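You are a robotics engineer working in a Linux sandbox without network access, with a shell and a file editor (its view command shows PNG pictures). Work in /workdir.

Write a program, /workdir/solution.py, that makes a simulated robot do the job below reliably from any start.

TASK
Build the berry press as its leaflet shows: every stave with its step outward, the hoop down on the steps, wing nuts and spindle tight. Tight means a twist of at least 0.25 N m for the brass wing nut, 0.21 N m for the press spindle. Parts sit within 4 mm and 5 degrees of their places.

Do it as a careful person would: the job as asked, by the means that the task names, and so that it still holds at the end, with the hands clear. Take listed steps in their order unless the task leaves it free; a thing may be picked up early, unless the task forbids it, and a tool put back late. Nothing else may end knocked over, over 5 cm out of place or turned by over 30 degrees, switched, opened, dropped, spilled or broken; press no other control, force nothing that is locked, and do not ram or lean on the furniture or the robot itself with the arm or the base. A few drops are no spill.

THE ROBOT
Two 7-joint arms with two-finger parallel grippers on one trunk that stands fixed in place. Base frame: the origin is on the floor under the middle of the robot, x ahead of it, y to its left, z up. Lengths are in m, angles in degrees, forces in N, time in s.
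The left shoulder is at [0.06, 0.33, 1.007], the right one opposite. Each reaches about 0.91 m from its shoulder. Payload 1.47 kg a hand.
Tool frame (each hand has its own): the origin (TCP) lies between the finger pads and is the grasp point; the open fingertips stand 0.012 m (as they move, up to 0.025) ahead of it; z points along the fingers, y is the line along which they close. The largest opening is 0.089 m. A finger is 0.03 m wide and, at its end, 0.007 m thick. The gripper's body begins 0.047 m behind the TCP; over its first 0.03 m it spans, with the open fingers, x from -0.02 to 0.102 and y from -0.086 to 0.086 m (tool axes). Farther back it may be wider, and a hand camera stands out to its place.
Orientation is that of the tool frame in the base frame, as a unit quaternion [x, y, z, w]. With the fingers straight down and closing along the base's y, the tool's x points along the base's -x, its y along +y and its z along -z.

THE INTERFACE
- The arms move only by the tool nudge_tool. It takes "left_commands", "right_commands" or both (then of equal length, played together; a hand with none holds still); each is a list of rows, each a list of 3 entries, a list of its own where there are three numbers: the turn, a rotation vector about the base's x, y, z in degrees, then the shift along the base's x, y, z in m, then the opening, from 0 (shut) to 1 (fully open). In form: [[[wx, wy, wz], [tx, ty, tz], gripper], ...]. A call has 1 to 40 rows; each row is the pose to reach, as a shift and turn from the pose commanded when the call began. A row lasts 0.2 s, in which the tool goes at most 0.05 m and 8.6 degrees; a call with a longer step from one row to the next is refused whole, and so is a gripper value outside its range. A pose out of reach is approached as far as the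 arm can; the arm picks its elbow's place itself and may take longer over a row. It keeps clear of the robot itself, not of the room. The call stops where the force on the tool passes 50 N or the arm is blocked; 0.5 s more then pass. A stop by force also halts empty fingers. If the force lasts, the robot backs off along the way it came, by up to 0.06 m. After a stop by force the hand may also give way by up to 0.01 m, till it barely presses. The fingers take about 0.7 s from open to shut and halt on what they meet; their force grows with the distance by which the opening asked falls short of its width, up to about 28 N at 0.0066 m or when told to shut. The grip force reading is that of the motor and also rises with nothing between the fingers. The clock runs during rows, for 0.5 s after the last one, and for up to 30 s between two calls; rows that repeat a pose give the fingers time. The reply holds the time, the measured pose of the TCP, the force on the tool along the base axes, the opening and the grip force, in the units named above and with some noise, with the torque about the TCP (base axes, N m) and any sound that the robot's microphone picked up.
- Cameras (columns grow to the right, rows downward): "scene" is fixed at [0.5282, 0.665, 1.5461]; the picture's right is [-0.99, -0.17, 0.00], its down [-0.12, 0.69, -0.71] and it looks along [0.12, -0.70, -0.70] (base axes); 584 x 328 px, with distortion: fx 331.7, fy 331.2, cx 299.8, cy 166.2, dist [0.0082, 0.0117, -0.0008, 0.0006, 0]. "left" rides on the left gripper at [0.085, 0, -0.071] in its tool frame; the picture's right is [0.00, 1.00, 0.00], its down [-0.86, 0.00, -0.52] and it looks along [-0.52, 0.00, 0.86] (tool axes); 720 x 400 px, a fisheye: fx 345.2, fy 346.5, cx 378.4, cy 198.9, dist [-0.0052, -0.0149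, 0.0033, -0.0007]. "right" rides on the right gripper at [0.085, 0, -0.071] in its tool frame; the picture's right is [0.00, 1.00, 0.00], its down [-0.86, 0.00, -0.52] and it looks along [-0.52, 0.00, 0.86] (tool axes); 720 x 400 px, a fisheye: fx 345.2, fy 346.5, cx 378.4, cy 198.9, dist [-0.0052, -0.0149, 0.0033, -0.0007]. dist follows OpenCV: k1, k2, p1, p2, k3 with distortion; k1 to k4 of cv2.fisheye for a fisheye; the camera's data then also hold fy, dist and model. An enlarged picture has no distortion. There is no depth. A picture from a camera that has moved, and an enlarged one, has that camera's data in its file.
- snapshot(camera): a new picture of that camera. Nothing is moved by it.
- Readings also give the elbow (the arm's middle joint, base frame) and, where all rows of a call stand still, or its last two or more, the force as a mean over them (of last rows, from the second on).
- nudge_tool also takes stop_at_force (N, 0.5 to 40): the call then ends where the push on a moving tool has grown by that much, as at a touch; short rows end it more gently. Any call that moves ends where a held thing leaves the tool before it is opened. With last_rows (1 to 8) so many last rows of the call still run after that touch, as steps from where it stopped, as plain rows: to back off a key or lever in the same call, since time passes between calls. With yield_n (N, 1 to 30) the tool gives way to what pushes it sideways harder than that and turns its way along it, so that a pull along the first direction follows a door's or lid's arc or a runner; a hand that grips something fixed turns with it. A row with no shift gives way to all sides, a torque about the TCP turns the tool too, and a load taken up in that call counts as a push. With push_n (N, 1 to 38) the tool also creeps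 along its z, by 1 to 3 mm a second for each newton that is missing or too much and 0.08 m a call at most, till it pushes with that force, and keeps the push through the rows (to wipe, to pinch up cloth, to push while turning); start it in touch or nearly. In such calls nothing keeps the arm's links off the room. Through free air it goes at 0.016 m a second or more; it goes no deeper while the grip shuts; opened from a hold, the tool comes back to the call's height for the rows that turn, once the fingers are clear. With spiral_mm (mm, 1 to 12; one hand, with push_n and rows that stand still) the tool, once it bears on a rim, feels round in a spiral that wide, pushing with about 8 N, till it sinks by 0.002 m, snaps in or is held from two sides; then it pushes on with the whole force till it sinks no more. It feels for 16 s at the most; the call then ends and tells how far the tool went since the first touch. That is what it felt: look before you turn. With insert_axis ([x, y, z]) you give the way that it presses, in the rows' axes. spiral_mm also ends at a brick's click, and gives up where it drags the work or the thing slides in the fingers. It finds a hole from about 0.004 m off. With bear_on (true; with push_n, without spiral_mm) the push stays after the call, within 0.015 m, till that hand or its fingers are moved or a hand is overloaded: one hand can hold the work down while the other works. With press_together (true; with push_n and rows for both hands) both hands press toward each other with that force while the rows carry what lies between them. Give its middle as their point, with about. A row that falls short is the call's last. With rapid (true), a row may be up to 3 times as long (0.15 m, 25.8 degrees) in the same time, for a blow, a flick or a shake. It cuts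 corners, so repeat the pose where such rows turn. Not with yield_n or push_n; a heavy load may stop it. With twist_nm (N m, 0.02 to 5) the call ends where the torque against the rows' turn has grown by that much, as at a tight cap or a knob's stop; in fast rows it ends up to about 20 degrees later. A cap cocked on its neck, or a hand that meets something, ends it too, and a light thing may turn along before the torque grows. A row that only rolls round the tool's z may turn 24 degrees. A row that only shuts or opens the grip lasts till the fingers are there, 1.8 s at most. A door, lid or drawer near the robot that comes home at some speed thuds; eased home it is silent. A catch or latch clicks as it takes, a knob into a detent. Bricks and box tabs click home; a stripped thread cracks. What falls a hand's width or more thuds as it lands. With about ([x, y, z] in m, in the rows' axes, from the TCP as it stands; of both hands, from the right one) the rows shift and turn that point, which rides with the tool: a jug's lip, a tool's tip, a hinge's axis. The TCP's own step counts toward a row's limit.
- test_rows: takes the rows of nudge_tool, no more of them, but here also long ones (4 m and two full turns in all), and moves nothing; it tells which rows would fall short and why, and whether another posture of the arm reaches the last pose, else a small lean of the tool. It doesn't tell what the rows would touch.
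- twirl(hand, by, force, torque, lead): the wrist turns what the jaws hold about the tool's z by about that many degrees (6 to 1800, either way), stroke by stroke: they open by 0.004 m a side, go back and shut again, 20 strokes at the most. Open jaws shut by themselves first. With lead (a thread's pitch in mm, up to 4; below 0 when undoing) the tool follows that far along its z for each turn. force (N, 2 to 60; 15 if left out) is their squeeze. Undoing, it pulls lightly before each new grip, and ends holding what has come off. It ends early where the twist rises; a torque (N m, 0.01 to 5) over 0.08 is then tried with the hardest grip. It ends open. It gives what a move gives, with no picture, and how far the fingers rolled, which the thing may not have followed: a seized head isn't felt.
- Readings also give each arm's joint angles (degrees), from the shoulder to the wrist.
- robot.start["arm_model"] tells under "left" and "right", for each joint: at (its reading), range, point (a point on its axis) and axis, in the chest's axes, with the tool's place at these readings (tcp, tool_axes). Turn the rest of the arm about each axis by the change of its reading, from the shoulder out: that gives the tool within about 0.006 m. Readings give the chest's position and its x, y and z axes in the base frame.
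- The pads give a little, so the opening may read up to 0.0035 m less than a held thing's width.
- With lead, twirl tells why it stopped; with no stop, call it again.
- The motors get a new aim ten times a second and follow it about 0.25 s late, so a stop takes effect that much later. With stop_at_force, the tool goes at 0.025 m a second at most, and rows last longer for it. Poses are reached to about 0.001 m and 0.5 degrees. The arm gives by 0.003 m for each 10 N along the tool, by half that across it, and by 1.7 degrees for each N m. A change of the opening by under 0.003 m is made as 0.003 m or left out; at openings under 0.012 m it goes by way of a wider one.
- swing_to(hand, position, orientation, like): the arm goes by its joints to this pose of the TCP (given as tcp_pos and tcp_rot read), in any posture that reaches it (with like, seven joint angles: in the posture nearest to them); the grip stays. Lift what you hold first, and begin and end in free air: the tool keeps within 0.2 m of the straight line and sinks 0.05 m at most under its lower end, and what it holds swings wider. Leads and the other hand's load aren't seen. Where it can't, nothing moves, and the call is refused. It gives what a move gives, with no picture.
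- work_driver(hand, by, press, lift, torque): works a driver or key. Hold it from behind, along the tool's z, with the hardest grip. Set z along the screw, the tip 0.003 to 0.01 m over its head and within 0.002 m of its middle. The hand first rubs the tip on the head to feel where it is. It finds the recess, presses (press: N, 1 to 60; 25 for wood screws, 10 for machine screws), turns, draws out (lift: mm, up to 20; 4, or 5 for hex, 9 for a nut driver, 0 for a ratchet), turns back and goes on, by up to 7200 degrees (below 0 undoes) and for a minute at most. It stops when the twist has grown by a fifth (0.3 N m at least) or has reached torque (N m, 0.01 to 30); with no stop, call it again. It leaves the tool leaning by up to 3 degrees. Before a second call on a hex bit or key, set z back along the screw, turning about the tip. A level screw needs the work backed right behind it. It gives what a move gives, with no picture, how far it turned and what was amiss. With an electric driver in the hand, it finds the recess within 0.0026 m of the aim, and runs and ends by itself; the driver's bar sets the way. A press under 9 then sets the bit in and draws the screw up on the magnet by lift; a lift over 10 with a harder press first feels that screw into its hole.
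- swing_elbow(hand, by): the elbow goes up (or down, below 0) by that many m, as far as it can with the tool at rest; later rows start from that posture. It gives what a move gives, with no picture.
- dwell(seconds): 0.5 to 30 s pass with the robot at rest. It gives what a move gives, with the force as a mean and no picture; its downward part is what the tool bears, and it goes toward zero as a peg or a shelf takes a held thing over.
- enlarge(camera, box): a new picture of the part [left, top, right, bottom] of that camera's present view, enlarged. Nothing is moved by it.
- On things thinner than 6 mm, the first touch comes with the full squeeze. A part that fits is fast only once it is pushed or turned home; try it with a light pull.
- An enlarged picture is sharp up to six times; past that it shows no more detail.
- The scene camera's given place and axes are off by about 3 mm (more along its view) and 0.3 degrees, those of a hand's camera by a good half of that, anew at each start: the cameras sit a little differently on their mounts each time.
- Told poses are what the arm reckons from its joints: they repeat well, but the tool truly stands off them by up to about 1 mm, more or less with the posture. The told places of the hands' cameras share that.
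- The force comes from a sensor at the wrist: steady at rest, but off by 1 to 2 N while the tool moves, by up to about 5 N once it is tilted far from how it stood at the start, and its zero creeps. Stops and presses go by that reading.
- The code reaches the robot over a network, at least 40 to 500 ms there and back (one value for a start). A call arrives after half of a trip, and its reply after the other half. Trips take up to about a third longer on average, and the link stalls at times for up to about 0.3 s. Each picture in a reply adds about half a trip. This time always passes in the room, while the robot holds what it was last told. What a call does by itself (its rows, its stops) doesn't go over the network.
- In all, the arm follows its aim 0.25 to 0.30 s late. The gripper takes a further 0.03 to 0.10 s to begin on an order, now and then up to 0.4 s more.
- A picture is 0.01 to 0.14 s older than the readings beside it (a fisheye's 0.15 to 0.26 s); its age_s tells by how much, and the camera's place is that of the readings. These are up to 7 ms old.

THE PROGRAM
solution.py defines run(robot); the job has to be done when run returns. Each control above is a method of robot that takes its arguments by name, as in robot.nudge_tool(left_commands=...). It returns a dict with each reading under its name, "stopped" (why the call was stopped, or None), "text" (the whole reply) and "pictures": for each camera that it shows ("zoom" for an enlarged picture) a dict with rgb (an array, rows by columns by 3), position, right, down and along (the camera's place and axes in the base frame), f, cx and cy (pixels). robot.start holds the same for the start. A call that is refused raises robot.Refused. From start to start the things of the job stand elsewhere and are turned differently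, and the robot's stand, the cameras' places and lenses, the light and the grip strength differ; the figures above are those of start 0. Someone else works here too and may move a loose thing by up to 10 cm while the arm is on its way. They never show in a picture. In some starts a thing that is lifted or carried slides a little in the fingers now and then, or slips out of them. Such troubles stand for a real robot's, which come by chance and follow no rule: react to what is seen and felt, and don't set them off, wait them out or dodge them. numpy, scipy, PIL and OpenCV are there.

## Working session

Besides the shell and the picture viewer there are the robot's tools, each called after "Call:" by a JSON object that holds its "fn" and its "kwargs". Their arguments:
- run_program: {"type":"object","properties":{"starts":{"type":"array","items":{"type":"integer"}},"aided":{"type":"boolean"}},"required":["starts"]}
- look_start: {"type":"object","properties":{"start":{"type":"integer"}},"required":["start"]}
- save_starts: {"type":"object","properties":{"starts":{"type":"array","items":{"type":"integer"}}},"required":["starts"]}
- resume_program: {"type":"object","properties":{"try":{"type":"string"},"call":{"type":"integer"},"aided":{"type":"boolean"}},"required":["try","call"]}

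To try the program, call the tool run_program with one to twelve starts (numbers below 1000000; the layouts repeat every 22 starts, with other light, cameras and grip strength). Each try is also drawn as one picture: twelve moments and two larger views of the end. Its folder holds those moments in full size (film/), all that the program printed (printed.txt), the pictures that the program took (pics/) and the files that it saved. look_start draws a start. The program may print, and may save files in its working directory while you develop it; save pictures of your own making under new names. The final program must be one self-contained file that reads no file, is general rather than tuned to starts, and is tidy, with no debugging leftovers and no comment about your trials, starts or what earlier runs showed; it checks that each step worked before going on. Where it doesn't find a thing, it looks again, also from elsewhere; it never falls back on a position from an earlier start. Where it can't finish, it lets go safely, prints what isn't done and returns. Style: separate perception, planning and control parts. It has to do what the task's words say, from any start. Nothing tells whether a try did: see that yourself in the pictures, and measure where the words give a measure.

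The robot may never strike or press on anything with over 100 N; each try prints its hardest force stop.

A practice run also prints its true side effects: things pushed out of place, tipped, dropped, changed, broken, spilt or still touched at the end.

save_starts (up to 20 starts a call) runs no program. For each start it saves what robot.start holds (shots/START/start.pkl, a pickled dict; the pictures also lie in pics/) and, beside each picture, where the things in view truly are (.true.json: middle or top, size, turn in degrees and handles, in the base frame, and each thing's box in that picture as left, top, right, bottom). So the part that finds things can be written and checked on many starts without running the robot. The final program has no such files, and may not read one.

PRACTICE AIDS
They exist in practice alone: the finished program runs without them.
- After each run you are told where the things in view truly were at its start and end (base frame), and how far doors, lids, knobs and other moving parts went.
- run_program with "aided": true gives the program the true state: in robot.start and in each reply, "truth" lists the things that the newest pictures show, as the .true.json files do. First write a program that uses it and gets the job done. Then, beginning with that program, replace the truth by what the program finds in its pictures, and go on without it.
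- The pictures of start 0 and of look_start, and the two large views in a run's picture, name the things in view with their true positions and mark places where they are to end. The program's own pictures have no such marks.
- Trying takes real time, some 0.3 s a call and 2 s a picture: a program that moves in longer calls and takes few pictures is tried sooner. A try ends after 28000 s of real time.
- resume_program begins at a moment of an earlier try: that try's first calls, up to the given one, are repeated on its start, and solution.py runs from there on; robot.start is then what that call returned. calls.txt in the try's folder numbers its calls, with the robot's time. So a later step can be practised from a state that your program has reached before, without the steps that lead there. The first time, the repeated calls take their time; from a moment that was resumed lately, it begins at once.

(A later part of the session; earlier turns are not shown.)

```bash
cd /workdir && cat src/30_perception.py src/32_search.py
```

```text
# ======================================================================================================================
# Perception
# ======================================================================================================================

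class Thing:
    """A shape with the pose at which it is believed to be."""

    def __init__(self, kind, pose, shape=None):
        self.kind, self.pose, self.shape = kind, pose, shape or kind.shape
        self.likeness = 0.0

    @property
    def middle(self):
        return apply(self.pose, self.shape.middle)


class View:
    """An enlarged (undistorted) picture. `mount` corrects the told camera pose; `fingers` hide part of it."""

    def __init__(self, picture, mount, fingers=()):
        self.rgb = picture["rgb"]
        self.told = frame(picture["position"], picture["down"], picture["along"])
        self.pose = self.told @ mount
        self.focal = picture["f"]
        self.centre = np.array([picture["cx"], picture["cy"]]) - 0.5
        self.fingers = list(fingers)
        smooth = cv2.GaussianBlur(self.rgb.astype(np.float32), (0, 0), 0.8)
        self.tone = np.log(smooth + 0.25 * smooth.mean() + 1)

    @property
    def eye(self):
        return self.pose[:3, 3]

    def clear(self):
        """1 where the picture is not taken up by the fingers, else 0."""
        return self.beside(self.fingers, 4)

    def beside(self, things, margin):
        """1 where the picture is more than `margin` pixels away from the things, else 0."""
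        mask = np.ones(self.rgb.shape[:2], np.float32)
        for thing in things:
            for solid in thing.shape.solids:
                corners = apply(thing.pose, solid.corners)
                if ((corners - self.eye) @ self.pose[:3, 2]).min() > 10 * MM:
                    cv2.fillConvexPoly(mask, cv2.convexHull(self.project(corners).astype(np.int32)), 0)
        return cv2.erode(mask, None, iterations=margin)

    def hues(self):
        """Logarithmic lightness against the whole picture, redness and yellowness."""
        red, green, blue = cv2.split(np.log(cv2.blur(self.rgb, (3, 3)).astype(np.float32) + 8))
        light = (red + green) / 2
        return light - np.median(light[self.clear > 0]), red - green, green - blue

    def colours(self):
        """For each colour of the kit, how much each pixel looks like it, from 0 to 1."""
        light, redness, yellowness = self.hues
        brass = ramp(yellowness - redness, 0.25, 0.45) * ramp(redness, -0.12, -0.04)
        return {"red": ramp(redness - yellowness, 0.08, 0.22), "brass": brass,
                "wood": ramp(yellowness, 0.2, 0.32) * ramp(redness, 0, 0.08) * (1 - brass) * ramp(light, -0.9, -0.5),
                "steel": ramp(np.abs(redness) + np.abs(yellowness), 0.38, 0.24) * ramp(light, -0.6, -0.1),
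                "black": ramp(light, -0.1, -0.45) * ramp(np.abs(redness - yellowness), 0.3, 0.15)}

    def project(self, points):
        local = apply(inverse(self.pose), points)
        return local[..., :2] / np.maximum(local[..., 2:], 1e-3) * self.focal + self.centre

    def covers(self, pixels, border=4):
        return ((pixels >= border) & (pixels < np.array(self.rgb.shape[1::-1]) - border)).all(-1)

    def hidden(self, points, things, margin=0.7 * MM):
        hidden = np.zeros(len(points), bool)
        for thing in things:
            back = inverse(thing.pose)
            hidden |= thing.shape.hides(apply(back, points), apply(back, self.eye), margin)
        return hidden

    def edges_of(self, thing, others):
        """Indices of the thing's edge points that this picture shows."""
        index = thing.shape.outline(apply(inverse(thing.pose), self.eye))
        points = apply(thing.pose, thing.shape.points[index])
        end_on = np.abs((unit(points - self.eye) * (thing.shape.tangents[index] @ thing.pose[:3, :3].T)).sum(1)) > 0.985
        others = [other for other in [*others, *self.fingers] if other is not thing]
        return index[self.covers(self.project(points)) & ~end_on & ~self.hidden(points, others)]


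def sample_image(image, pixels):
    pixels = pixels.astype(np.float32)
    return cv2.remap(image, pixels[..., 0], pixels[..., 1], cv2.INTER_LINEAR, borderMode=cv2.BORDER_REPLICATE)


class EdgeMatch:
    """For each visible edge point of a thing, the strongest picture edges within reach across it."""

    CHOICES = 4
    FAINTEST = 0.022

    def __init__(self, view, thing, others, reach):
        self.view = view
        index = view.edges_of(thing, others)
        self.points = thing.shape.points[index]
        if not len(index):
            return
        points = apply(thing.pose, self.points)
        pixels = view.project(points)
        along = unit(view.project(points + MM * thing.shape.tangents[index] @ thing.pose[:3, :3].T) - pixels)
        self.across = along[:, ::-1] * [1, -1]
        self.scale = view.focal / max(50 * MM, np.median((points - view.eye) @ view.pose[:3, 2]))
        half = int(max(3, reach * self.scale)) + 2
        offsets = np.arange(-half, half + 1.0)
        line = pixels[:, None] + offsets[:, None] * self.across[:, None]
        profile = np.mean([sample_image(view.tone, line + step * along[:, None]) for step in (-3, -1.5, 0, 1.5, 3)], 0)
        slope = norm(profile[:, 2:] - profile[:, :-2], axis=2) / 2
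        before, here, after = slope[:, :-2], slope[:, 1:-1], slope[:, 2:]
        peak = np.where((here > before) & (here >= after) & (here > self.FAINTEST), here, 0)
        place = offsets[2:-2] + 0.5 * (before - after) / np.minimum(before - 2 * here + after, -1e-9)
        best = np.argsort(-peak, axis=1)[:, :self.CHOICES]
        peak = np.take_along_axis(peak, best, 1)
        self.strength = peak / (peak + 0.08)
        self.places = np.where(peak > 0, np.take_along_axis(place, best, 1), 0) + (pixels * self.across).sum(1)[:, None]

    def misses(self, pose, width):
        """Signed distance from each point to its likeliest edge, and how far that edge can be trusted."""
        here = (self.view.project(apply(pose, self.points)) * self.across).sum(1)
        miss = (self.places - here[:, None]) / self.scale
        trust = self.strength * np.exp(-0.5 * (miss / max(width, 0.7 / self.scale)) ** 2)
        best = np.arange(len(miss)), trust.argmax(1)
        return miss[best], trust[best]

    def gradient(self, pose):
        """The points in the base frame, and the direction in which moving each lessens its miss."""
        points = apply(pose, self.points)
        local = apply(inverse(self.view.pose), points)
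        sideways = np.column_stack([self.across, -(self.across * local[:, :2]).sum(1) / local[:, 2]])
        return points, sideways * (self.view.focal / self.scale / local[:, 2:]) @ self.view.pose[:3, :3].T


def match_edges(thing, views, others, reach):
    matches = [EdgeMatch(view, thing, others, reach) for view in views]
    return [match for match in matches if len(match.points)]


def agreement(thing, views, others=(), width=0.5 * MM):
    """How well the pictures bear out the thing's edges, from 0 to 1."""
    trust = [match.misses(thing.pose, width)[1] for match in match_edges(thing, views, others, 3 * width)]
    return float(np.minimum(np.concatenate(trust) / 0.5, 1).mean()) if sum(map(len, trust)) > 15 else 0.0


def fit_pose(thing, views, others=(), reach=4 * MM, slack=(10, 10, 10, 10, 10, 10), pivot=None, finest=0.25 * MM):
    """Moves the thing till its edges lie on those in the pictures; returns their agreement.

    `slack` tells how far it may be off: in millimetres along, then in degrees about, the axes of the pivot.
    """
    pivot = shift(thing.middle) if pivot is None else pivot
    start = inverse(pivot) @ thing.pose
    stiffness = np.diag(1 / np.concatenate([np.array(slack[:3]) * MM, np.radians(slack[3:])]) ** 2)
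    change = np.zeros(6)
    width = reach / 2
    while True:
        matches = match_edges(thing, views, others, 2.5 * width)
        for _ in range(6):
            curvature, pull = stiffness.copy(), -stiffness @ change
            for match in matches:
                miss, trust = match.misses(thing.pose, width)
                points, gradient = match.gradient(thing.pose)
                lever = np.cross(points - apply(pivot, change[:3]), gradient)
                jacobian = np.hstack([gradient @ pivot[:3, :3], lever @ pivot[:3, :3]])
                weighted = jacobian.T * trust / (4 * width) ** 2
                curvature += weighted @ jacobian
                pull += weighted @ miss
            change += np.linalg.solve(curvature, pull)
            thing.pose = pivot @ shift(change[:3]) @ turn(np.degrees(change[3:])) @ start
        if width <= finest * 1.01:
            return agreement(thing, views, others)
        width = max(finest, width / 2)


def camera_mount(views):
    """The correction to the told pose of a hand's camera, from where the open fingers show in its views."""
    told = inverse(views[0].fingers[0].pose) @ views[0].told
    views = [copy.copy(view) for view in views]
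    for view in views:
        view.pose, view.fingers = told, []
    tips = Thing(None, np.eye(4), fingertips_shape())
    fit_pose(tips, views, reach=6 * MM, slack=(5, 5, 5, 0.05, 0.05, 0.05), finest=0.15 * MM)
    return inverse(tips.pose @ told) @ told


class Patch:
    """A rectangle of the table, divided into square cells."""

    def __init__(self, low, high, cell):
        self.low, self.cell = np.array(low[:2], float), cell
        self.size = tuple(2 * np.ceil((np.array(high[:2]) - self.low) / cell / 2).astype(int))

    def points(self, z):
        cells = np.moveaxis(np.indices(self.size), 0, -1)
        return np.dstack([self.low + cells * self.cell, np.full(self.size, z)])

    def cells(self, points):
        cells = np.clip(np.rint((points[..., :2] - self.low) / self.cell), 0, np.array(self.size) - 1).astype(int)
        return cells[..., 0], cells[..., 1]

    def flattened(self, view, image, z):
        """An image of the view as it would lie on the level z."""
        back = inverse(view.pose)
        plane = np.column_stack([back[:3, 1] * self.cell, back[:3, 0] * self.cell, apply(back, [*self.low, z])])
        lens = np.array([[view.focal, 0, view.centre[0]], [0, view.focal, view.centre[1]], [0, 0, 1]])
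        return cv2.warpPerspective(image, lens @ plane, self.size[::-1], flags=cv2.INTER_LINEAR | cv2.WARP_INVERSE_MAP)


class Search:
    """Finds parts in a patch by sliding their level edges and their colours over the views, each at its own height."""

    DIRECTIONS = 8
    LAYER = 3 * MM
    BORDER = 76

    def __init__(self, views, low, high):
        self.views, self.patch = views, Patch(low, high, MM)
        self.layers = {}

    def _mean(self, measure, level):
        """A measure of the views, averaged over those that show each spot of a level, in cells of 2 mm."""
        total, count = 0, 0.3
        for view in self.views:
            flatten = functools.partial(self.patch.flattened, view, z=TABLE + level * self.LAYER)
            seen = cv2.erode(flatten(view.clear), None)[::2, ::2] > 0.99
            total += np.array([cv2.dilate(image, None)[::2, ::2] * seen for image in measure(view, flatten)])
            count += seen.astype(np.float32)
        return np.pad(total / count, ((0, 0), (self.BORDER,) * 2, (self.BORDER,) * 2))

    def _edges(self, level):
        def directed(view, flatten):
            tone = flatten(view.tone)
            dx, dy = (cv2.Sobel(tone, cv2.CV_32F, *order, scale=1 / 8) for order in ((0, 1), (1, 0)))
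            doubled = [cv2.transform(product, np.ones((1, 3))) for product in (dx * dx - dy * dy, 2 * dx * dy)]
            power = cv2.magnitude(*doubled)
            direction = np.rint(cv2.phase(*doubled) * self.DIRECTIONS / (2 * np.pi)).astype(np.uint8) % self.DIRECTIONS
            strength = power / (power + 0.04 ** 2)
            return [strength * (direction == k) for k in range(self.DIRECTIONS)]

        if level not in self.layers:
            if len(self.layers) > 20:
                self.layers.pop(max(self.layers))
            edges = self._mean(directed, level)
            edges = np.maximum(edges, 0.7 * np.maximum(np.roll(edges, 1, 0), np.roll(edges, -1, 0)))
            self.layers[level] = edges - 0.6 * edges.mean(0)
        return self.layers[level]

    def _colour(self, colour, level):
        return self._mean(lambda view, flatten: [flatten(view.colours[colour])], level)[0]

    def _levels(self, points, coarseness=1):
        return np.rint((points[:, 2] - TABLE) / self.LAYER / coarseness).astype(int) * coarseness

    def _slide(self, images, points, yaw):
        rows, columns = np.array(self.patch.size) // 2
        total = np.zeros((rows, columns), np.float32)
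        for image, (row, column, _) in zip(images, np.rint(apply(turn(Z * yaw), points) / (2 * MM)).astype(int) + self.BORDER):
            total += image[row:row + rows, column:column + columns]
        return total / len(points)

    def guesses(self, kind, rest, count):
        """The likeliest poses, with scores, of a part that rests in the given way."""
        shape = kind.shape
        index = shape.outline(apply(inverse(rest), [0.003, 0.002, 3]))
        index = index[np.abs(shape.tangents[index] @ rest[2, :3]) < 0.7]
        index = np.random.default_rng(0).permutation(index)[:90]
        points, normals = apply(rest, shape.points[index]), heading(rest[:3, :3] @ shape.tangents[index].T) + 90
        edges = [self._edges(level) for level in self._levels(points)]
        colour_layer = functools.cache(self._colour)
        paint = [([colour_layer(colour, level) for level in self._levels(apply(rest, dots), 2)], apply(rest, dots))
                 for colour, dots in kind.paint.items()]
        period = kind.period if abs(rest[2, 2]) > 0.99 else 360
        best, best_yaw = np.zeros((2, *np.array(self.patch.size) // 2), np.float32)
        for yaw in np.linspace(0, period, int(np.radians(period) * norm(points[:, :2], axis=1).max() / (5 * MM)) + 1, endpoint=False):
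            directions = np.rint((normals + yaw) * self.DIRECTIONS / 180).astype(int) % self.DIRECTIONS
            score = self._slide([layer[direction] for layer, direction in zip(edges, directions)], points, yaw)
            for images, dots in paint:
                score *= self._slide(images, dots, yaw)
            best_yaw[score > best] = yaw
            best = np.maximum(best, score)
        peaks = np.argwhere((best == cv2.dilate(best, np.ones((7, 7)))) & (best > 0.03))
        peaks = peaks[np.argsort(-best[tuple(peaks.T)])[:count]]
        return [(best[tuple(peak)], shift([*self.patch.low + 2 * MM * peak, 0]) @ turn(Z * best_yaw[tuple(peak)]) @ rest) for peak in peaks]

    def find(self, kind, others, count=1, rests=None, heights=(0,)):
        """Up to `count` parts of a kind that are none of the other things, the surest first."""
        guesses = [guess for rest in rests or kind.rests for height in heights for guess in self.guesses(kind, lifted(rest, height), count + 5)]
        things = [Thing(kind, pose) for _, pose in sorted(guesses, key=lambda guess: -guess[0])]
        things = [thing for thing in things if not overlaps(thing, others)][:4 * count + 6]
        for thing in things:
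            lean = 0.1 if thing.pose[2, 2] > 0.999 else 8
            fit_pose(thing, self.views, others, slack=(5, 5, 4, lean, lean, 8), finest=0.5 * MM)
            thing.likeness = likeness(thing, self.views, others)
        found = []
        for thing in sorted(things, key=lambda thing: -thing.likeness):
            if thing.likeness > LEAST_LIKENESS and not overlaps(thing, found):
                found.append(thing)
        return found[:count]


LEAST_LIKENESS = 0.33


def overlaps(thing, others):
    """Whether a good part of the thing would lie inside the others."""
    points = apply(thing.pose, np.vstack(list(thing.kind.paint.values())))
    return any((other.shape.distance(apply(inverse(other.pose), points)) < 0).mean() > 0.3
               or other.kind is thing.kind and norm((other.middle - thing.middle)[:2]) < 14 * MM
               for other in others if other is not thing)


def likeness(thing, views, others):
    """How well the views bear out both the edges and the colours of a thing, from 0 to 1."""
    others = [other for other in others if other is not thing]
    shares = []
    for colour, points in thing.kind.paint.items():
        points, samples = apply(thing.pose, points), [[0]]
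        for view in views:
            pixels = view.project(points)
            pixels = np.rint(pixels[view.covers(pixels) & ~view.hidden(points, [*others, *view.fingers])]).astype(int)
            samples.append(view.colours[colour][pixels[:, 1], pixels[:, 0]])
        shares.append(np.concatenate(samples).mean())
    return agreement(thing, views, others, 0.7 * MM) * min(1, min(shares) / 0.8)


class Ground:
    """Where the table is, and how high the things on it stand that are no part of the kit."""

    PATCH = Patch((0.3, -0.75), (1.1, 0.65), 4 * MM)

    def __init__(self, views, things):
        seen, bare, white = np.zeros((3, *self.PATCH.size))
        kit = np.zeros(self.PATCH.size, np.uint8)
        for thing in things:
            kit[self.PATCH.cells(thing.middle)] = 1
        kit = self._hull(kit)
        for view in views:
            visible = self.PATCH.flattened(view, view.clear * view.beside(things, 9), TABLE) > 0.99
            hues = self.PATCH.flattened(view, cv2.blur(cv2.merge(view.hues), (5, 5)), TABLE)
            if (visible & kit).any():
                light, redness, yellowness = cv2.split(hues - np.median(hues[visible & kit], 0))
                seen += visible
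                bare += visible & (np.hypot(redness, yellowness) < 0.1) & (light > -0.9) & (light < 0.25)
                white += visible & (light > 0.25) & (redness + yellowness < -0.2)
        wood = cv2.morphologyEx(((bare > 0.6 * seen) | kit).astype(np.uint8), cv2.MORPH_OPEN, disc(5))
        labels = cv2.connectedComponents(wood)[1]
        table = self._hull(labels == np.bincount(labels[kit]).argmax())
        self.inland = cv2.distanceTransform(table.astype(np.uint8), cv2.DIST_L2, 5) * self.PATCH.cell
        clutter = cv2.morphologyEx((bare < 0.2 * seen).astype(np.uint8) * table, cv2.MORPH_OPEN, disc(2))
        sheets = cv2.morphologyEx((white > 0.7 * seen).astype(np.uint8), cv2.MORPH_OPEN, disc(1))
        sheets = cv2.morphologyEx(cv2.morphologyEx(sheets, cv2.MORPH_CLOSE, disc(10)), cv2.MORPH_OPEN, np.ones((2, 15)))
        self.heights = TABLE + np.maximum(0.025 * clutter, self._leaning(sheets * cv2.dilate(table.astype(np.uint8), disc(8))))

    @staticmethod
    def _hull(mask):
        return cv2.fillConvexPoly(np.zeros(mask.shape, np.uint8), cv2.convexHull(cv2.findNonZero(mask.astype(np.uint8))), 1) > 0

    def _leaning(self, sheets):
        """Heights of leaflets that stand on their near edges and lean away from the robot."""
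        behind = np.cumsum(np.maximum.accumulate(sheets * (self.PATCH.points(0)[..., 0] > 0.65)), 0) * self.PATCH.cell
        return np.minimum(2.5 * behind, 0.27)

    def from_edge(self, points):
        """How far inside the table's edge the outermost of the points lies."""
        return self.inland[self.PATCH.cells(np.asarray(points))].min()


def staves_in(rack, views, others):
    """The staves that stand in a rack, each turned the way that its step shows."""
    staves = [Thing(STAVE, levelled(rack.pose) @ shift(slot)) for slot in RACK_SLOTS]
    for stave in staves * 2:
        around = [other for other in [*others, rack, *staves] if other is not stave]
        ways = [Thing(STAVE, stave.pose @ turn(Z * angle)) for angle in (0, 180)]
        for way in ways:
            fit_pose(way, views, around, 2 * MM, (1, 1, 0.5, 0.3, 0.3, 1), finest=0.5 * MM)
            way.likeness = likeness(way, views, around)
        best = max(ways, key=lambda way: way.likeness)
        stave.pose, stave.likeness = best.pose, best.likeness
    return staves


def find_kit(views):
    """The things of the kit that overhead views show."""
    search, things = Search(views, (0.44, -0.6), (1.0, 0.52)), []
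    for kind in (PAN, HOOP, PLATE, BEAM):
        things += search.find(kind, things, rests=kind.rests[:1])
    racks = [(rack, staves_in(rack, views, things)) for rack in search.find(RACK, things, 3)]
    for rack, staves in sorted(racks, key=lambda pair: -sum(stave.likeness for stave in pair[1]))[:2]:
        things += [rack, *(stave for stave in staves if stave.likeness > LEAST_LIKENESS)]
    things += search.find(BOARD, things)
    things += search.find(TUBE, things, 2, TUBE.rests[:1], [BOARD_TOP])
    things += search.find(SPINDLE, things, 1, SPINDLE.rests[1:2], [0, 0.7 * BOARD_TOP])
    things += search.find(NUT, things, 2, heights=[0, BOARD_TOP])
    for kind, count in missing_from(things).items():
        things += search.find(kind, things, count, heights=[0, BOARD_TOP])
    return things


def missing_from(things):
    short = {kind: count - sum(thing.kind is kind for thing in things) for kind, count in PARTS_LIST.items()}
    return {kind: count for kind, count in short.items() if count > 0}
```

```bash
cd /workdir && cat src/40_arm.py src/42_planner.py
```

```text
# ======================================================================================================================
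# Planning
# ======================================================================================================================

def turns(axis, angles):
    """Rotation matrices about one axis."""
    return Rotation.from_rotvec(np.outer(angles, axis), degrees=True).as_matrix()


def tool_pose(position, yaw=0.0, tilt=0.0):
    """Fingers down and the camera toward the given bearing; a tilt swings the fingers that way, too."""
    return shift(position) @ turn(Z * yaw) @ turn(-Y * tilt) @ turn(X * 180)


class Posture:
    def __init__(self, joints, strain, elbow, wrist):
        self.joints, self.strain, self.elbow, self.wrist = joints, strain, elbow, wrist


class Arm:
    """Inverse kinematics of one arm."""

    UPPER = np.array([0.0525, 0, 0.293])
    FORE = np.array([-0.0775, 0, 0.3425])
    HAND = np.array([-0.076, 0, 0.2468])
    ROLLS = np.arange(-168.0, 169, 4)
    UNROLL = turns(Z, -ROLLS - 180)
    STRAIGHT = 22.9
    LEAST_BEND = 17

    def __init__(self, side, chest):
        self.sign = 1 if side == "left" else -1
        self.shoulder = np.asarray(chest) + [0.06, 0.33 * self.sign, 0]

    def posture(self, pose, roll=None):
        """The easiest elbow-up posture for a tool pose, if need be with the last joint near `roll`; None if out of reach."""
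        hands = pose[:3, :3] @ self.UNROLL
        reach = pose[:3, 3] - hands @ self.HAND - self.shoulder
        length, toward = norm(reach, axis=1), unit(reach)
        upper, fore = norm(self.UPPER), norm(self.FORE)
        bend = np.degrees(np.arccos(np.clip((length ** 2 - upper ** 2 - fore ** 2) / (2 * upper * fore), -1, 1)))
        if bend.max() < self.LEAST_BEND:
            return None
        unbend = turns(Y, -bend - self.STRAIGHT)
        sine, _, cosine = unit(unbend @ self.UPPER + self.FORE).T
        hinge = hands[:, :, 1]
        along = (hinge * toward).sum(1)
        across = unit(hinge - along[:, None] * toward)
        share = -cosine * along / (np.abs(sine) * np.sqrt(1 - along ** 2) + 1e-9)
        possible = (np.abs(share) < 1) & (bend > self.LEAST_BEND) & (bend < 145)
        if roll is not None:
            possible &= np.abs(-self.sign * self.ROLLS - roll) < 70
        best = None
        for branch in (-1, 1):
            swivel = share[:, None] * across + branch * np.sqrt(np.abs(1 - share ** 2))[:, None] * np.cross(toward, across)
            forearm = cosine[:, None] * toward + np.abs(sine)[:, None] * swivel
            under = (toward - cosine[:, None] * forearm) / sine[:, None]
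            elbow_axis = np.cross(forearm, under)
            twist = np.degrees(np.arctan2(-(hinge * under).sum(1), (hinge * elbow_axis).sum(1)))
            nod = np.degrees(np.arctan2(-(hands[:, :, 0] * forearm).sum(1), (hands[:, :, 2] * forearm).sum(1)))
            lean = np.degrees(np.arccos(np.clip((elbow_axis * unit(np.cross(Z, toward))).sum(1), -1, 1)))
            strain = ((lean / 50) ** 2 + (twist / 90) ** 2 + (self.ROLLS / 150) ** 4 + (20 / (bend + 1e-6)) ** 3
                      + (twist / 45) ** 2 * np.exp(-(nod / 20) ** 2))
            strain[~possible | (lean > 75) | (np.abs(twist) > 140) | (nod < -85) | (nod > 160)] = np.inf
            k = strain.argmin()
            if strain[k] < (best.strain if best else np.inf):
                upper_arm = np.column_stack([under[k], elbow_axis[k], forearm[k]]) @ unbend[k]
                joints = np.array([*self._shoulder_angles(upper_arm), bend[k] + self.STRAIGHT, twist[k], nod[k], self.ROLLS[k]])
                joints[::2] *= -self.sign
                best = Posture(joints, strain[k], self.shoulder + upper_arm @ self.UPPER, self.shoulder + reach[k])
        return best

    @staticmethod
    def _shoulder_angles(upper_arm):
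        first, third = heading(upper_arm[:, 2]), heading(upper_arm[2] * [-1, 1, 0])
        second = angle_between(upper_arm[:, 2], Z)
        if abs(first) + abs(third) > 180:
            return wrapped(first + 180), -second, wrapped(third + 180)
        return first, second, third


class Relief:
    """The heights of everything on the table, grown by a series of margins (in millimetres)."""

    PATCH = Patch((0.3, -0.75), (1.1, 0.65), MM)
    MARGINS = (0, 1, 2, 3, 5, 8, 12, 20)

    def __init__(self, ground, things):
        self.ground = ground
        heights = cv2.resize(ground.heights.astype(np.float32), self.PATCH.size[::-1], interpolation=cv2.INTER_NEAREST)
        for thing in things:
            points = apply(thing.pose, thing.shape.skin)
            np.maximum.at(heights, self.PATCH.cells(points), points[:, 2].astype(np.float32))
        self.levels = {}
        for less, margin in zip(self.MARGINS, self.MARGINS[1:]):
            heights = cv2.dilate(heights, disc(margin - less))
            self.levels[margin] = heights + MM + (margin - 1) * MM * ramp(heights - TABLE, 0.012, 0.06)

    def rise(self, points, margin):
        """How far the points have to rise to be clear by the margin."""
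        return (self.levels[margin][self.PATCH.cells(points)] - points[:, 2]).max()

    def clearance(self, points):
        """The widest margin by which the points are clear; 0 if they are not."""
        cells, heights = np.ravel_multi_index(self.PATCH.cells(points), self.PATCH.size), points[:, 2]
        for margin in self.MARGINS[:0:-1]:
            within = self.levels[margin].take(cells) > heights
            if not within.any():
                return margin
            cells, heights = cells[within], heights[within]
        return 0


@functools.cache
def hand_points(width, opening):
    """Points on the gripper, in the tool frame, as it goes between two openings."""
    return np.vstack([gripper_shape(round(opening / MM)).skin, gripper_shape(round(width / MM)).points])


def forearm_points(posture):
    """Points under the wrist and the forearm."""
    return np.vstack([circle(0.045, -0.05, 8) + point for point in np.linspace(posture.wrist, posture.elbow, 6)[:4]])


Grasp = collections.namedtuple("Grasp", "tool width opening")
Transfer = collections.namedtuple("Transfer", "cost arm grasp start end")


class GraspPlanner:
    """Chooses the arm and the grasp with which a part gets from where it is to one of the poses where it should be."""

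    DEPTHS = ((9, 0), (14, 0.3), (5, 0.8), (2, 3))
    OFFSETS = ((0, 0), (-5, 0.6), (5, 0.6), (-9, 1.6), (9, 1.6))
    GAPS = ((14, 0), (7, 1.2))
    LEAST_CROWDING = 0.3
    VIEWING = 0.06

    def __init__(self, relief, arms, kind, entry, steepest=100, grips=None):
        """`entry` is the height from which the part is lowered, `steepest` the tool's greatest tilt as that is done."""
        self.relief, self.arms, self.kind, self.entry, self.steepest = relief, arms, kind, entry, steepest
        self.grips = grips or kind.grips
        choices = itertools.product(self.DEPTHS, self.OFFSETS if steepest > 5 else self.OFFSETS[:1], self.GAPS)
        self.variants = sorted((sum(cost for _, cost in choice), *(size * MM for size, _ in choice)) for choice in choices)

    def best(self, start, ends, shunned=()):
        """The cheapest transfer, or None. Tool poses near the `shunned` ones cost extra."""
        best = Transfer(np.inf, *[None] * 4)
        starts = [start @ twin for twin in self.kind.twins]
        for cost, arm, basis, width, picks, puts in sorted(self._approaches(starts, ends), key=lambda a: a[0] + a[4][0][0] + a[5][0][0]):
            for extra, depth, offset, gap in self.variants:
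                spare = best.cost - cost - extra
                if picks[0][0] + puts[0][0] + 2 * self.LEAST_CROWDING >= spare:
                    break
                grasp = Grasp(basis @ shift([offset, 0, depth - fingertip(width)]), width, width + gap)
                pick_cost, pick = self._roomiest(grasp, picks, spare - puts[0][0], shunned)
                put_cost, put = self._roomiest(grasp, puts, spare - pick_cost, shunned) if pick is not None else (0, None)
                if put is not None and self._sound(arm, grasp, pick, self.VIEWING) and self._sound(arm, grasp, put, self.entry):
                    best = Transfer(cost + extra + pick_cost + put_cost, arm, grasp, pick, put)
        return best if best.arm else None

    def best_end(self, arm, grasp, ends):
        """The best of the poses in which to leave a part that is already held, or None."""
        tilts = [(angle_between(pose[:3, :3] @ grasp.tool[:3, 2], -Z), pose) for pose in ends]
        return self._roomiest(grasp, self._stances(arm, grasp.tool, tilts, self.entry), np.inf, ())[1]

    def _approaches(self, starts, ends):
        for (point, line, width, cost), sign, angle in itertools.product(self.grips, (1, -1), np.arange(0, 360, 7.5)):
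            basis = frame(point, sign * line, apply(turn(line * angle), -Y if abs(line[2]) > 0.9 else -Z))
            upper = [[(angle_between(pose[:3, :3] @ basis[:3, 2], -Z), pose) for pose in poses
                      if -pose[2, :3] @ basis[:3, 2] > np.cos(np.radians(limit)) and abs(pose[2, :3] @ line) < 0.45]
                     for poses, limit in ((starts, 65), (ends, self.steepest))]
            usual = basis @ shift(Z * (self.DEPTHS[0][0] * MM - fingertip(width)))
            for arm in self.arms if all(upper) else ():
                picks = self._stances(arm, usual, upper[0], self.VIEWING)
                puts = picks and self._stances(arm, usual, upper[1], self.entry)
                if puts:
                    yield cost, arm, basis, width, picks, puts

    def _stances(self, arm, hold, options, rise):
        """Those of the part's poses at which the arm can hold it this way, with their costs, the cheapest first."""
        stances = []
        for tilt, pose in options:
            tool = pose @ hold
            low = arm.posture(tool)
            high = low and arm.posture(lifted(tool, rise), low.joints[6])
            if high and self.relief.rise(forearm_points(low), 20) < 0:
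                stances.append(((tilt / 40) ** 2 + 0.5 * max(low.strain, high.strain), pose))
        return sorted(stances, key=lambda stance: stance[0])

    def _roomiest(self, grasp, stances, limit, shunned):
        best = None
        for cost, pose in stances:
            if cost + self.LEAST_CROWDING >= limit:
                break
            tool = pose @ grasp.tool
            room = self.relief.clearance(apply(tool, hand_points(grasp.width, grasp.opening)))
            cost += 6 / room + 2 * sum(apart(tool, other) < 0.03 and norm(tool - other) < 0.3 for other in shunned) if room else np.inf
            if cost < limit:
                limit, best = cost, pose
        return limit, best

    def _sound(self, arm, grasp, pose, rise):
        """Whether the hand can come straight down on the part, and touches it with the pads alone."""
        tool = pose @ grasp.tool
        if not (arm.posture(tool) and arm.posture(lifted(tool, rise))):
            return False
        for opening, height in [(grasp.width + 2 * MM, 0), *((grasp.opening, height) for height in (0, 0.015, 0.03, 0.05))]:
            points = apply(inverse(lifted(tool, height)) @ pose, self.kind.shape.skin)
            if gripper_shape(round(opening / MM)).contains(points):
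                return False
        points = np.vstack([hand_points(grasp.width, grasp.opening), apply(inverse(grasp.tool), self.kind.shape.points)])
        return self.kind is PAN or RoutePlanner(self.relief, arm, points).can_leave(lifted(tool, rise))


def sweep(start, end, laps):
    """Poses from one tool pose to another that swing and roll the tool separately; `laps` adds full rolls."""
    def parts(pose):
        swing = unit(np.cross(-Z, pose[:3, 2])) * angle_between(-Z, pose[:3, 2])
        return np.array([*pose[:3, 3], *swing, heading((turn(-swing) @ pose)[:3, 0])])

    first, change = parts(start), parts(end) - parts(start)
    change[6] = wrapped(change[6]) + 360 * laps
    count = int(max(norm(change[:3]) / 0.04, norm(change[3:]) / 7)) + 1
    blends = first + np.linspace(0, 1, count + 1)[1:, None] * change
    return [shift(blend[:3]) @ turn(blend[3:6]) @ tool_pose(Z * 0, blend[6]) for blend in blends]


class RoutePlanner:
    """Finds a way for a hand: up, across over everything, and down."""

    MARGINS = ((20, 12), (12, 5), (8, 2))

    def __init__(self, relief, arm, points):
        """`points` lie on the hand and on what it holds, in the tool frame."""
        self.relief, self.arm, self.points = relief, arm, points

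    def best(self, start, end, roll):
        """Poses that lead from one tool pose, with the last joint at `roll`, to another; None if there is no way."""
        goal = self.arm.posture(end)
        if goal is None:
            return None
        rooms = [self.relief.clearance(apply(pose, self.points)) for pose in (start, end)]
        for (margin, tightest), inward, rise in itertools.product(self.MARGINS, (0, 0.05, 0.12), np.arange(0, 0.33, 0.015)):
            height = max(start[2, 3], end[2, 3]) + rise
            up, down = self._climb(start, height, inward), self._climb(end, height, inward)[::-1]
            for across in sorted((sweep(up[-1], down[0], laps) for laps in (-1, 0, 1)), key=len)[:2]:
                legs = ([up[-1], *across], margin), (up, min(tightest, rooms[0])), (down, min(tightest, rooms[1]))
                if all(self._clear(*leg) for leg in legs) and abs(self._final_roll(up[1:] + across + down, roll) - goal.joints[6]) < 45:
                    return up[1:] + across + down[1:]
        return None

    def can_leave(self, pose):
        corners = self._climb(pose, pose[2, 3] + max(0, self.relief.rise(apply(pose, self.points), 12)) + 0.03, 0)
        return self._clear(corners, min(3, self.relief.clearance(apply(pose, self.points))))

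    def _climb(self, pose, height, inward):
        """The corners of a way up that leans toward the shoulder where the arm would get too short."""
        toward = unit((self.arm.shoulder + 0.4 * X - pose[:3, 3]) * [1, 1, 0])
        corners = [pose]
        for level in np.linspace(pose[2, 3], height, int((height - pose[2, 3]) / 0.02) + 2)[1:]:
            lower, pose = pose, lifted(pose, level - pose[2, 3])
            pull = next((pull for pull in np.arange(0, 0.05, 0.004) if self.arm.posture(shift(toward * pull) @ pose)), 0.05)
            if pull:
                corners.append(lower)
                pose = shift(toward * pull) @ pose
        return [*corners, pose, shift(toward * inward) @ pose]

    def _clear(self, poses, margin):
        steps = (pose for pair in zip(poses, poses[1:]) for pose in interpolate(*pair, 0.022, 8))
        return not margin or all(self.relief.rise(apply(pose, self.points), margin) <= 0 for pose in steps)

    def _final_roll(self, poses, roll):
        for pose in poses:
            posture = self.arm.posture(pose, roll)
            if posture is None or self.relief.rise(forearm_points(posture), 12) > 0:
                return np.inf
            roll = posture.joints[6]
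        return roll


class DragPlanner:
    """Plans how the pan, too heavy to lift, is slid to where the hands reach all of it from above.

    Drawn by a point off its middle, it swings in behind that point like a trailer.
    """

    FOOT_RADIUS = 0.1
    OUTLINE = np.vstack([circle(0.1), box((-0.126, 0.126), (-0.014, 0.014), [0])])

    def __init__(self, relief, arms, pan, staves):
        self.relief, self.arms, self.pan, self.staves = relief, arms, pan, staves

    def slid(self, pinch, pulls):
        """The poses of the pan after each of the straight pulls on a point of it."""
        lever = self.pan.pose[:3, :3] @ (pinch * [1, 1, 0])
        skew = np.radians(wrapped(heading(lever) - heading(pulls.T)))
        decay = np.exp(-norm(pulls, axis=1) * norm(lever) / (lever @ lever + self.FOOT_RADIUS ** 2))
        swings = turns(Z, np.degrees(2 * np.arctan(np.tan(skew / 2) * decay) - skew))
        poses = np.tile(self.pan.pose, (len(pulls), 1, 1))
        poses[:, :3, :3] = swings @ self.pan.pose[:3, :3]
        poses[:, :3, 3] += lever + pulls - swings @ lever
        return poses

    def awkwardness(self, poses):
        """For each pose of the pan, how far it is from easy reach and how much its rods crowd the staves in the racks."""
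        def placed(points):
            return points @ poses[:, :3, :3].transpose(0, 2, 1) + poses[:, None, :3, 3]

        def reach(points, arm):
            return norm((points - arm.shoulder)[..., :2], axis=2)

        rods, pockets = placed(RODS), placed(circle(POCKET_RADIUS, 0, 12))
        beyond = [reach(rods, self.arms[1]).max(1) - 0.65, np.minimum(*(reach(pockets, arm) for arm in self.arms)).max(1) - 0.66]
        gaps = [norm(apply(inverse(stave.pose), rods)[..., :2] / [0.055, 0.09], axis=2) for stave in self.staves]
        inland = self.relief.ground.inland[Ground.PATCH.cells(placed(self.OUTLINE))].min(1)
        return (np.maximum(beyond, 0) ** 2).sum(0) / 0.03 ** 2 + sum(ramp(gap, 1.1, 0.7).sum(1) for gap in gaps) + 200 * ramp(inland, 0.012, 0)

    def best(self, arm):
        """A grasp and the poses through which it takes the pan; None where no pull is worth it."""
        pulls = box(np.arange(-0.26, 0.1, 0.008), np.arange(-0.16, 0.161, 0.01), [0])
        skin = PAN.shape.skin[(PAN.shape.skin[:, 2] < 0.008) & (norm(PAN.shape.skin, axis=1) > 0.085)] + 4 * MM * Z
        limit, best = self.awkwardness(self.pan.pose[None])[0] - 0.5, None
        options = [(self.awkwardness(self.slid(grip[0], pulls)) + 2 * norm(pulls, axis=1), grip) for grip in PAN.grips]
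        for costs, grip in sorted(options, key=lambda option: option[0].min()):
            for k in np.argsort(costs)[:(costs < limit).sum()]:
                way = self.slid(grip[0], np.linspace(0, pulls[k], int(norm(pulls[k]) / 0.008) + 2))
                if self.relief.rise(apply(way[-1], skin), 8) < 0 and all(self.relief.rise(apply(pose, skin), 2) < 0 for pose in way[:2:-1]):
                    transfer = GraspPlanner(self.relief, [arm], PAN, GraspPlanner.VIEWING, grips=[grip]).best(way[0], [way[-1]])
                    if transfer and costs[k] + 0.2 * transfer.cost < limit:
                        limit, best = costs[k] + 0.2 * transfer.cost, (transfer, way)
                    break
        return best


def resting_places(kind, rest, relief, shelves, near):
    """For each of some free spots, the nearest and roomiest first, the poses in which a part can be left there."""
    spots = [*Patch((0.5, -0.55), (0.88, 0.4), 0.02).points(TABLE).reshape(-1, 3), *shelves]
    skin = kind.shape.skin[::5]
    places = []
    for spot in spots:
        if relief.ground.from_edge(spot) > 0.035:
            poses = [shift(spot - TABLE * Z) @ turn(Z * yaw) @ rest for yaw in range(0, 360, 20)]
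            poses = [pose for pose in poses if relief.ground.from_edge(apply(pose, kind.shape.corners)) > 0
                     and relief.rise(apply(pose, skin), 12) < (2 * MM if spot[2] == TABLE else 15 * MM)]
            around = max(0, relief.rise(circle(0.03) + spot, 20)) + max(0, relief.rise(circle(0.06, 0.04) + spot, 20))
            if poses:
                places.append((norm((spot - near)[:2]) + around, spot, poses))
    chosen = []
    for _, spot, poses in sorted(places, key=lambda place: place[0]):
        if all(norm(spot - other) > 0.035 for other in chosen):
            chosen.append(spot)
            yield poses
```

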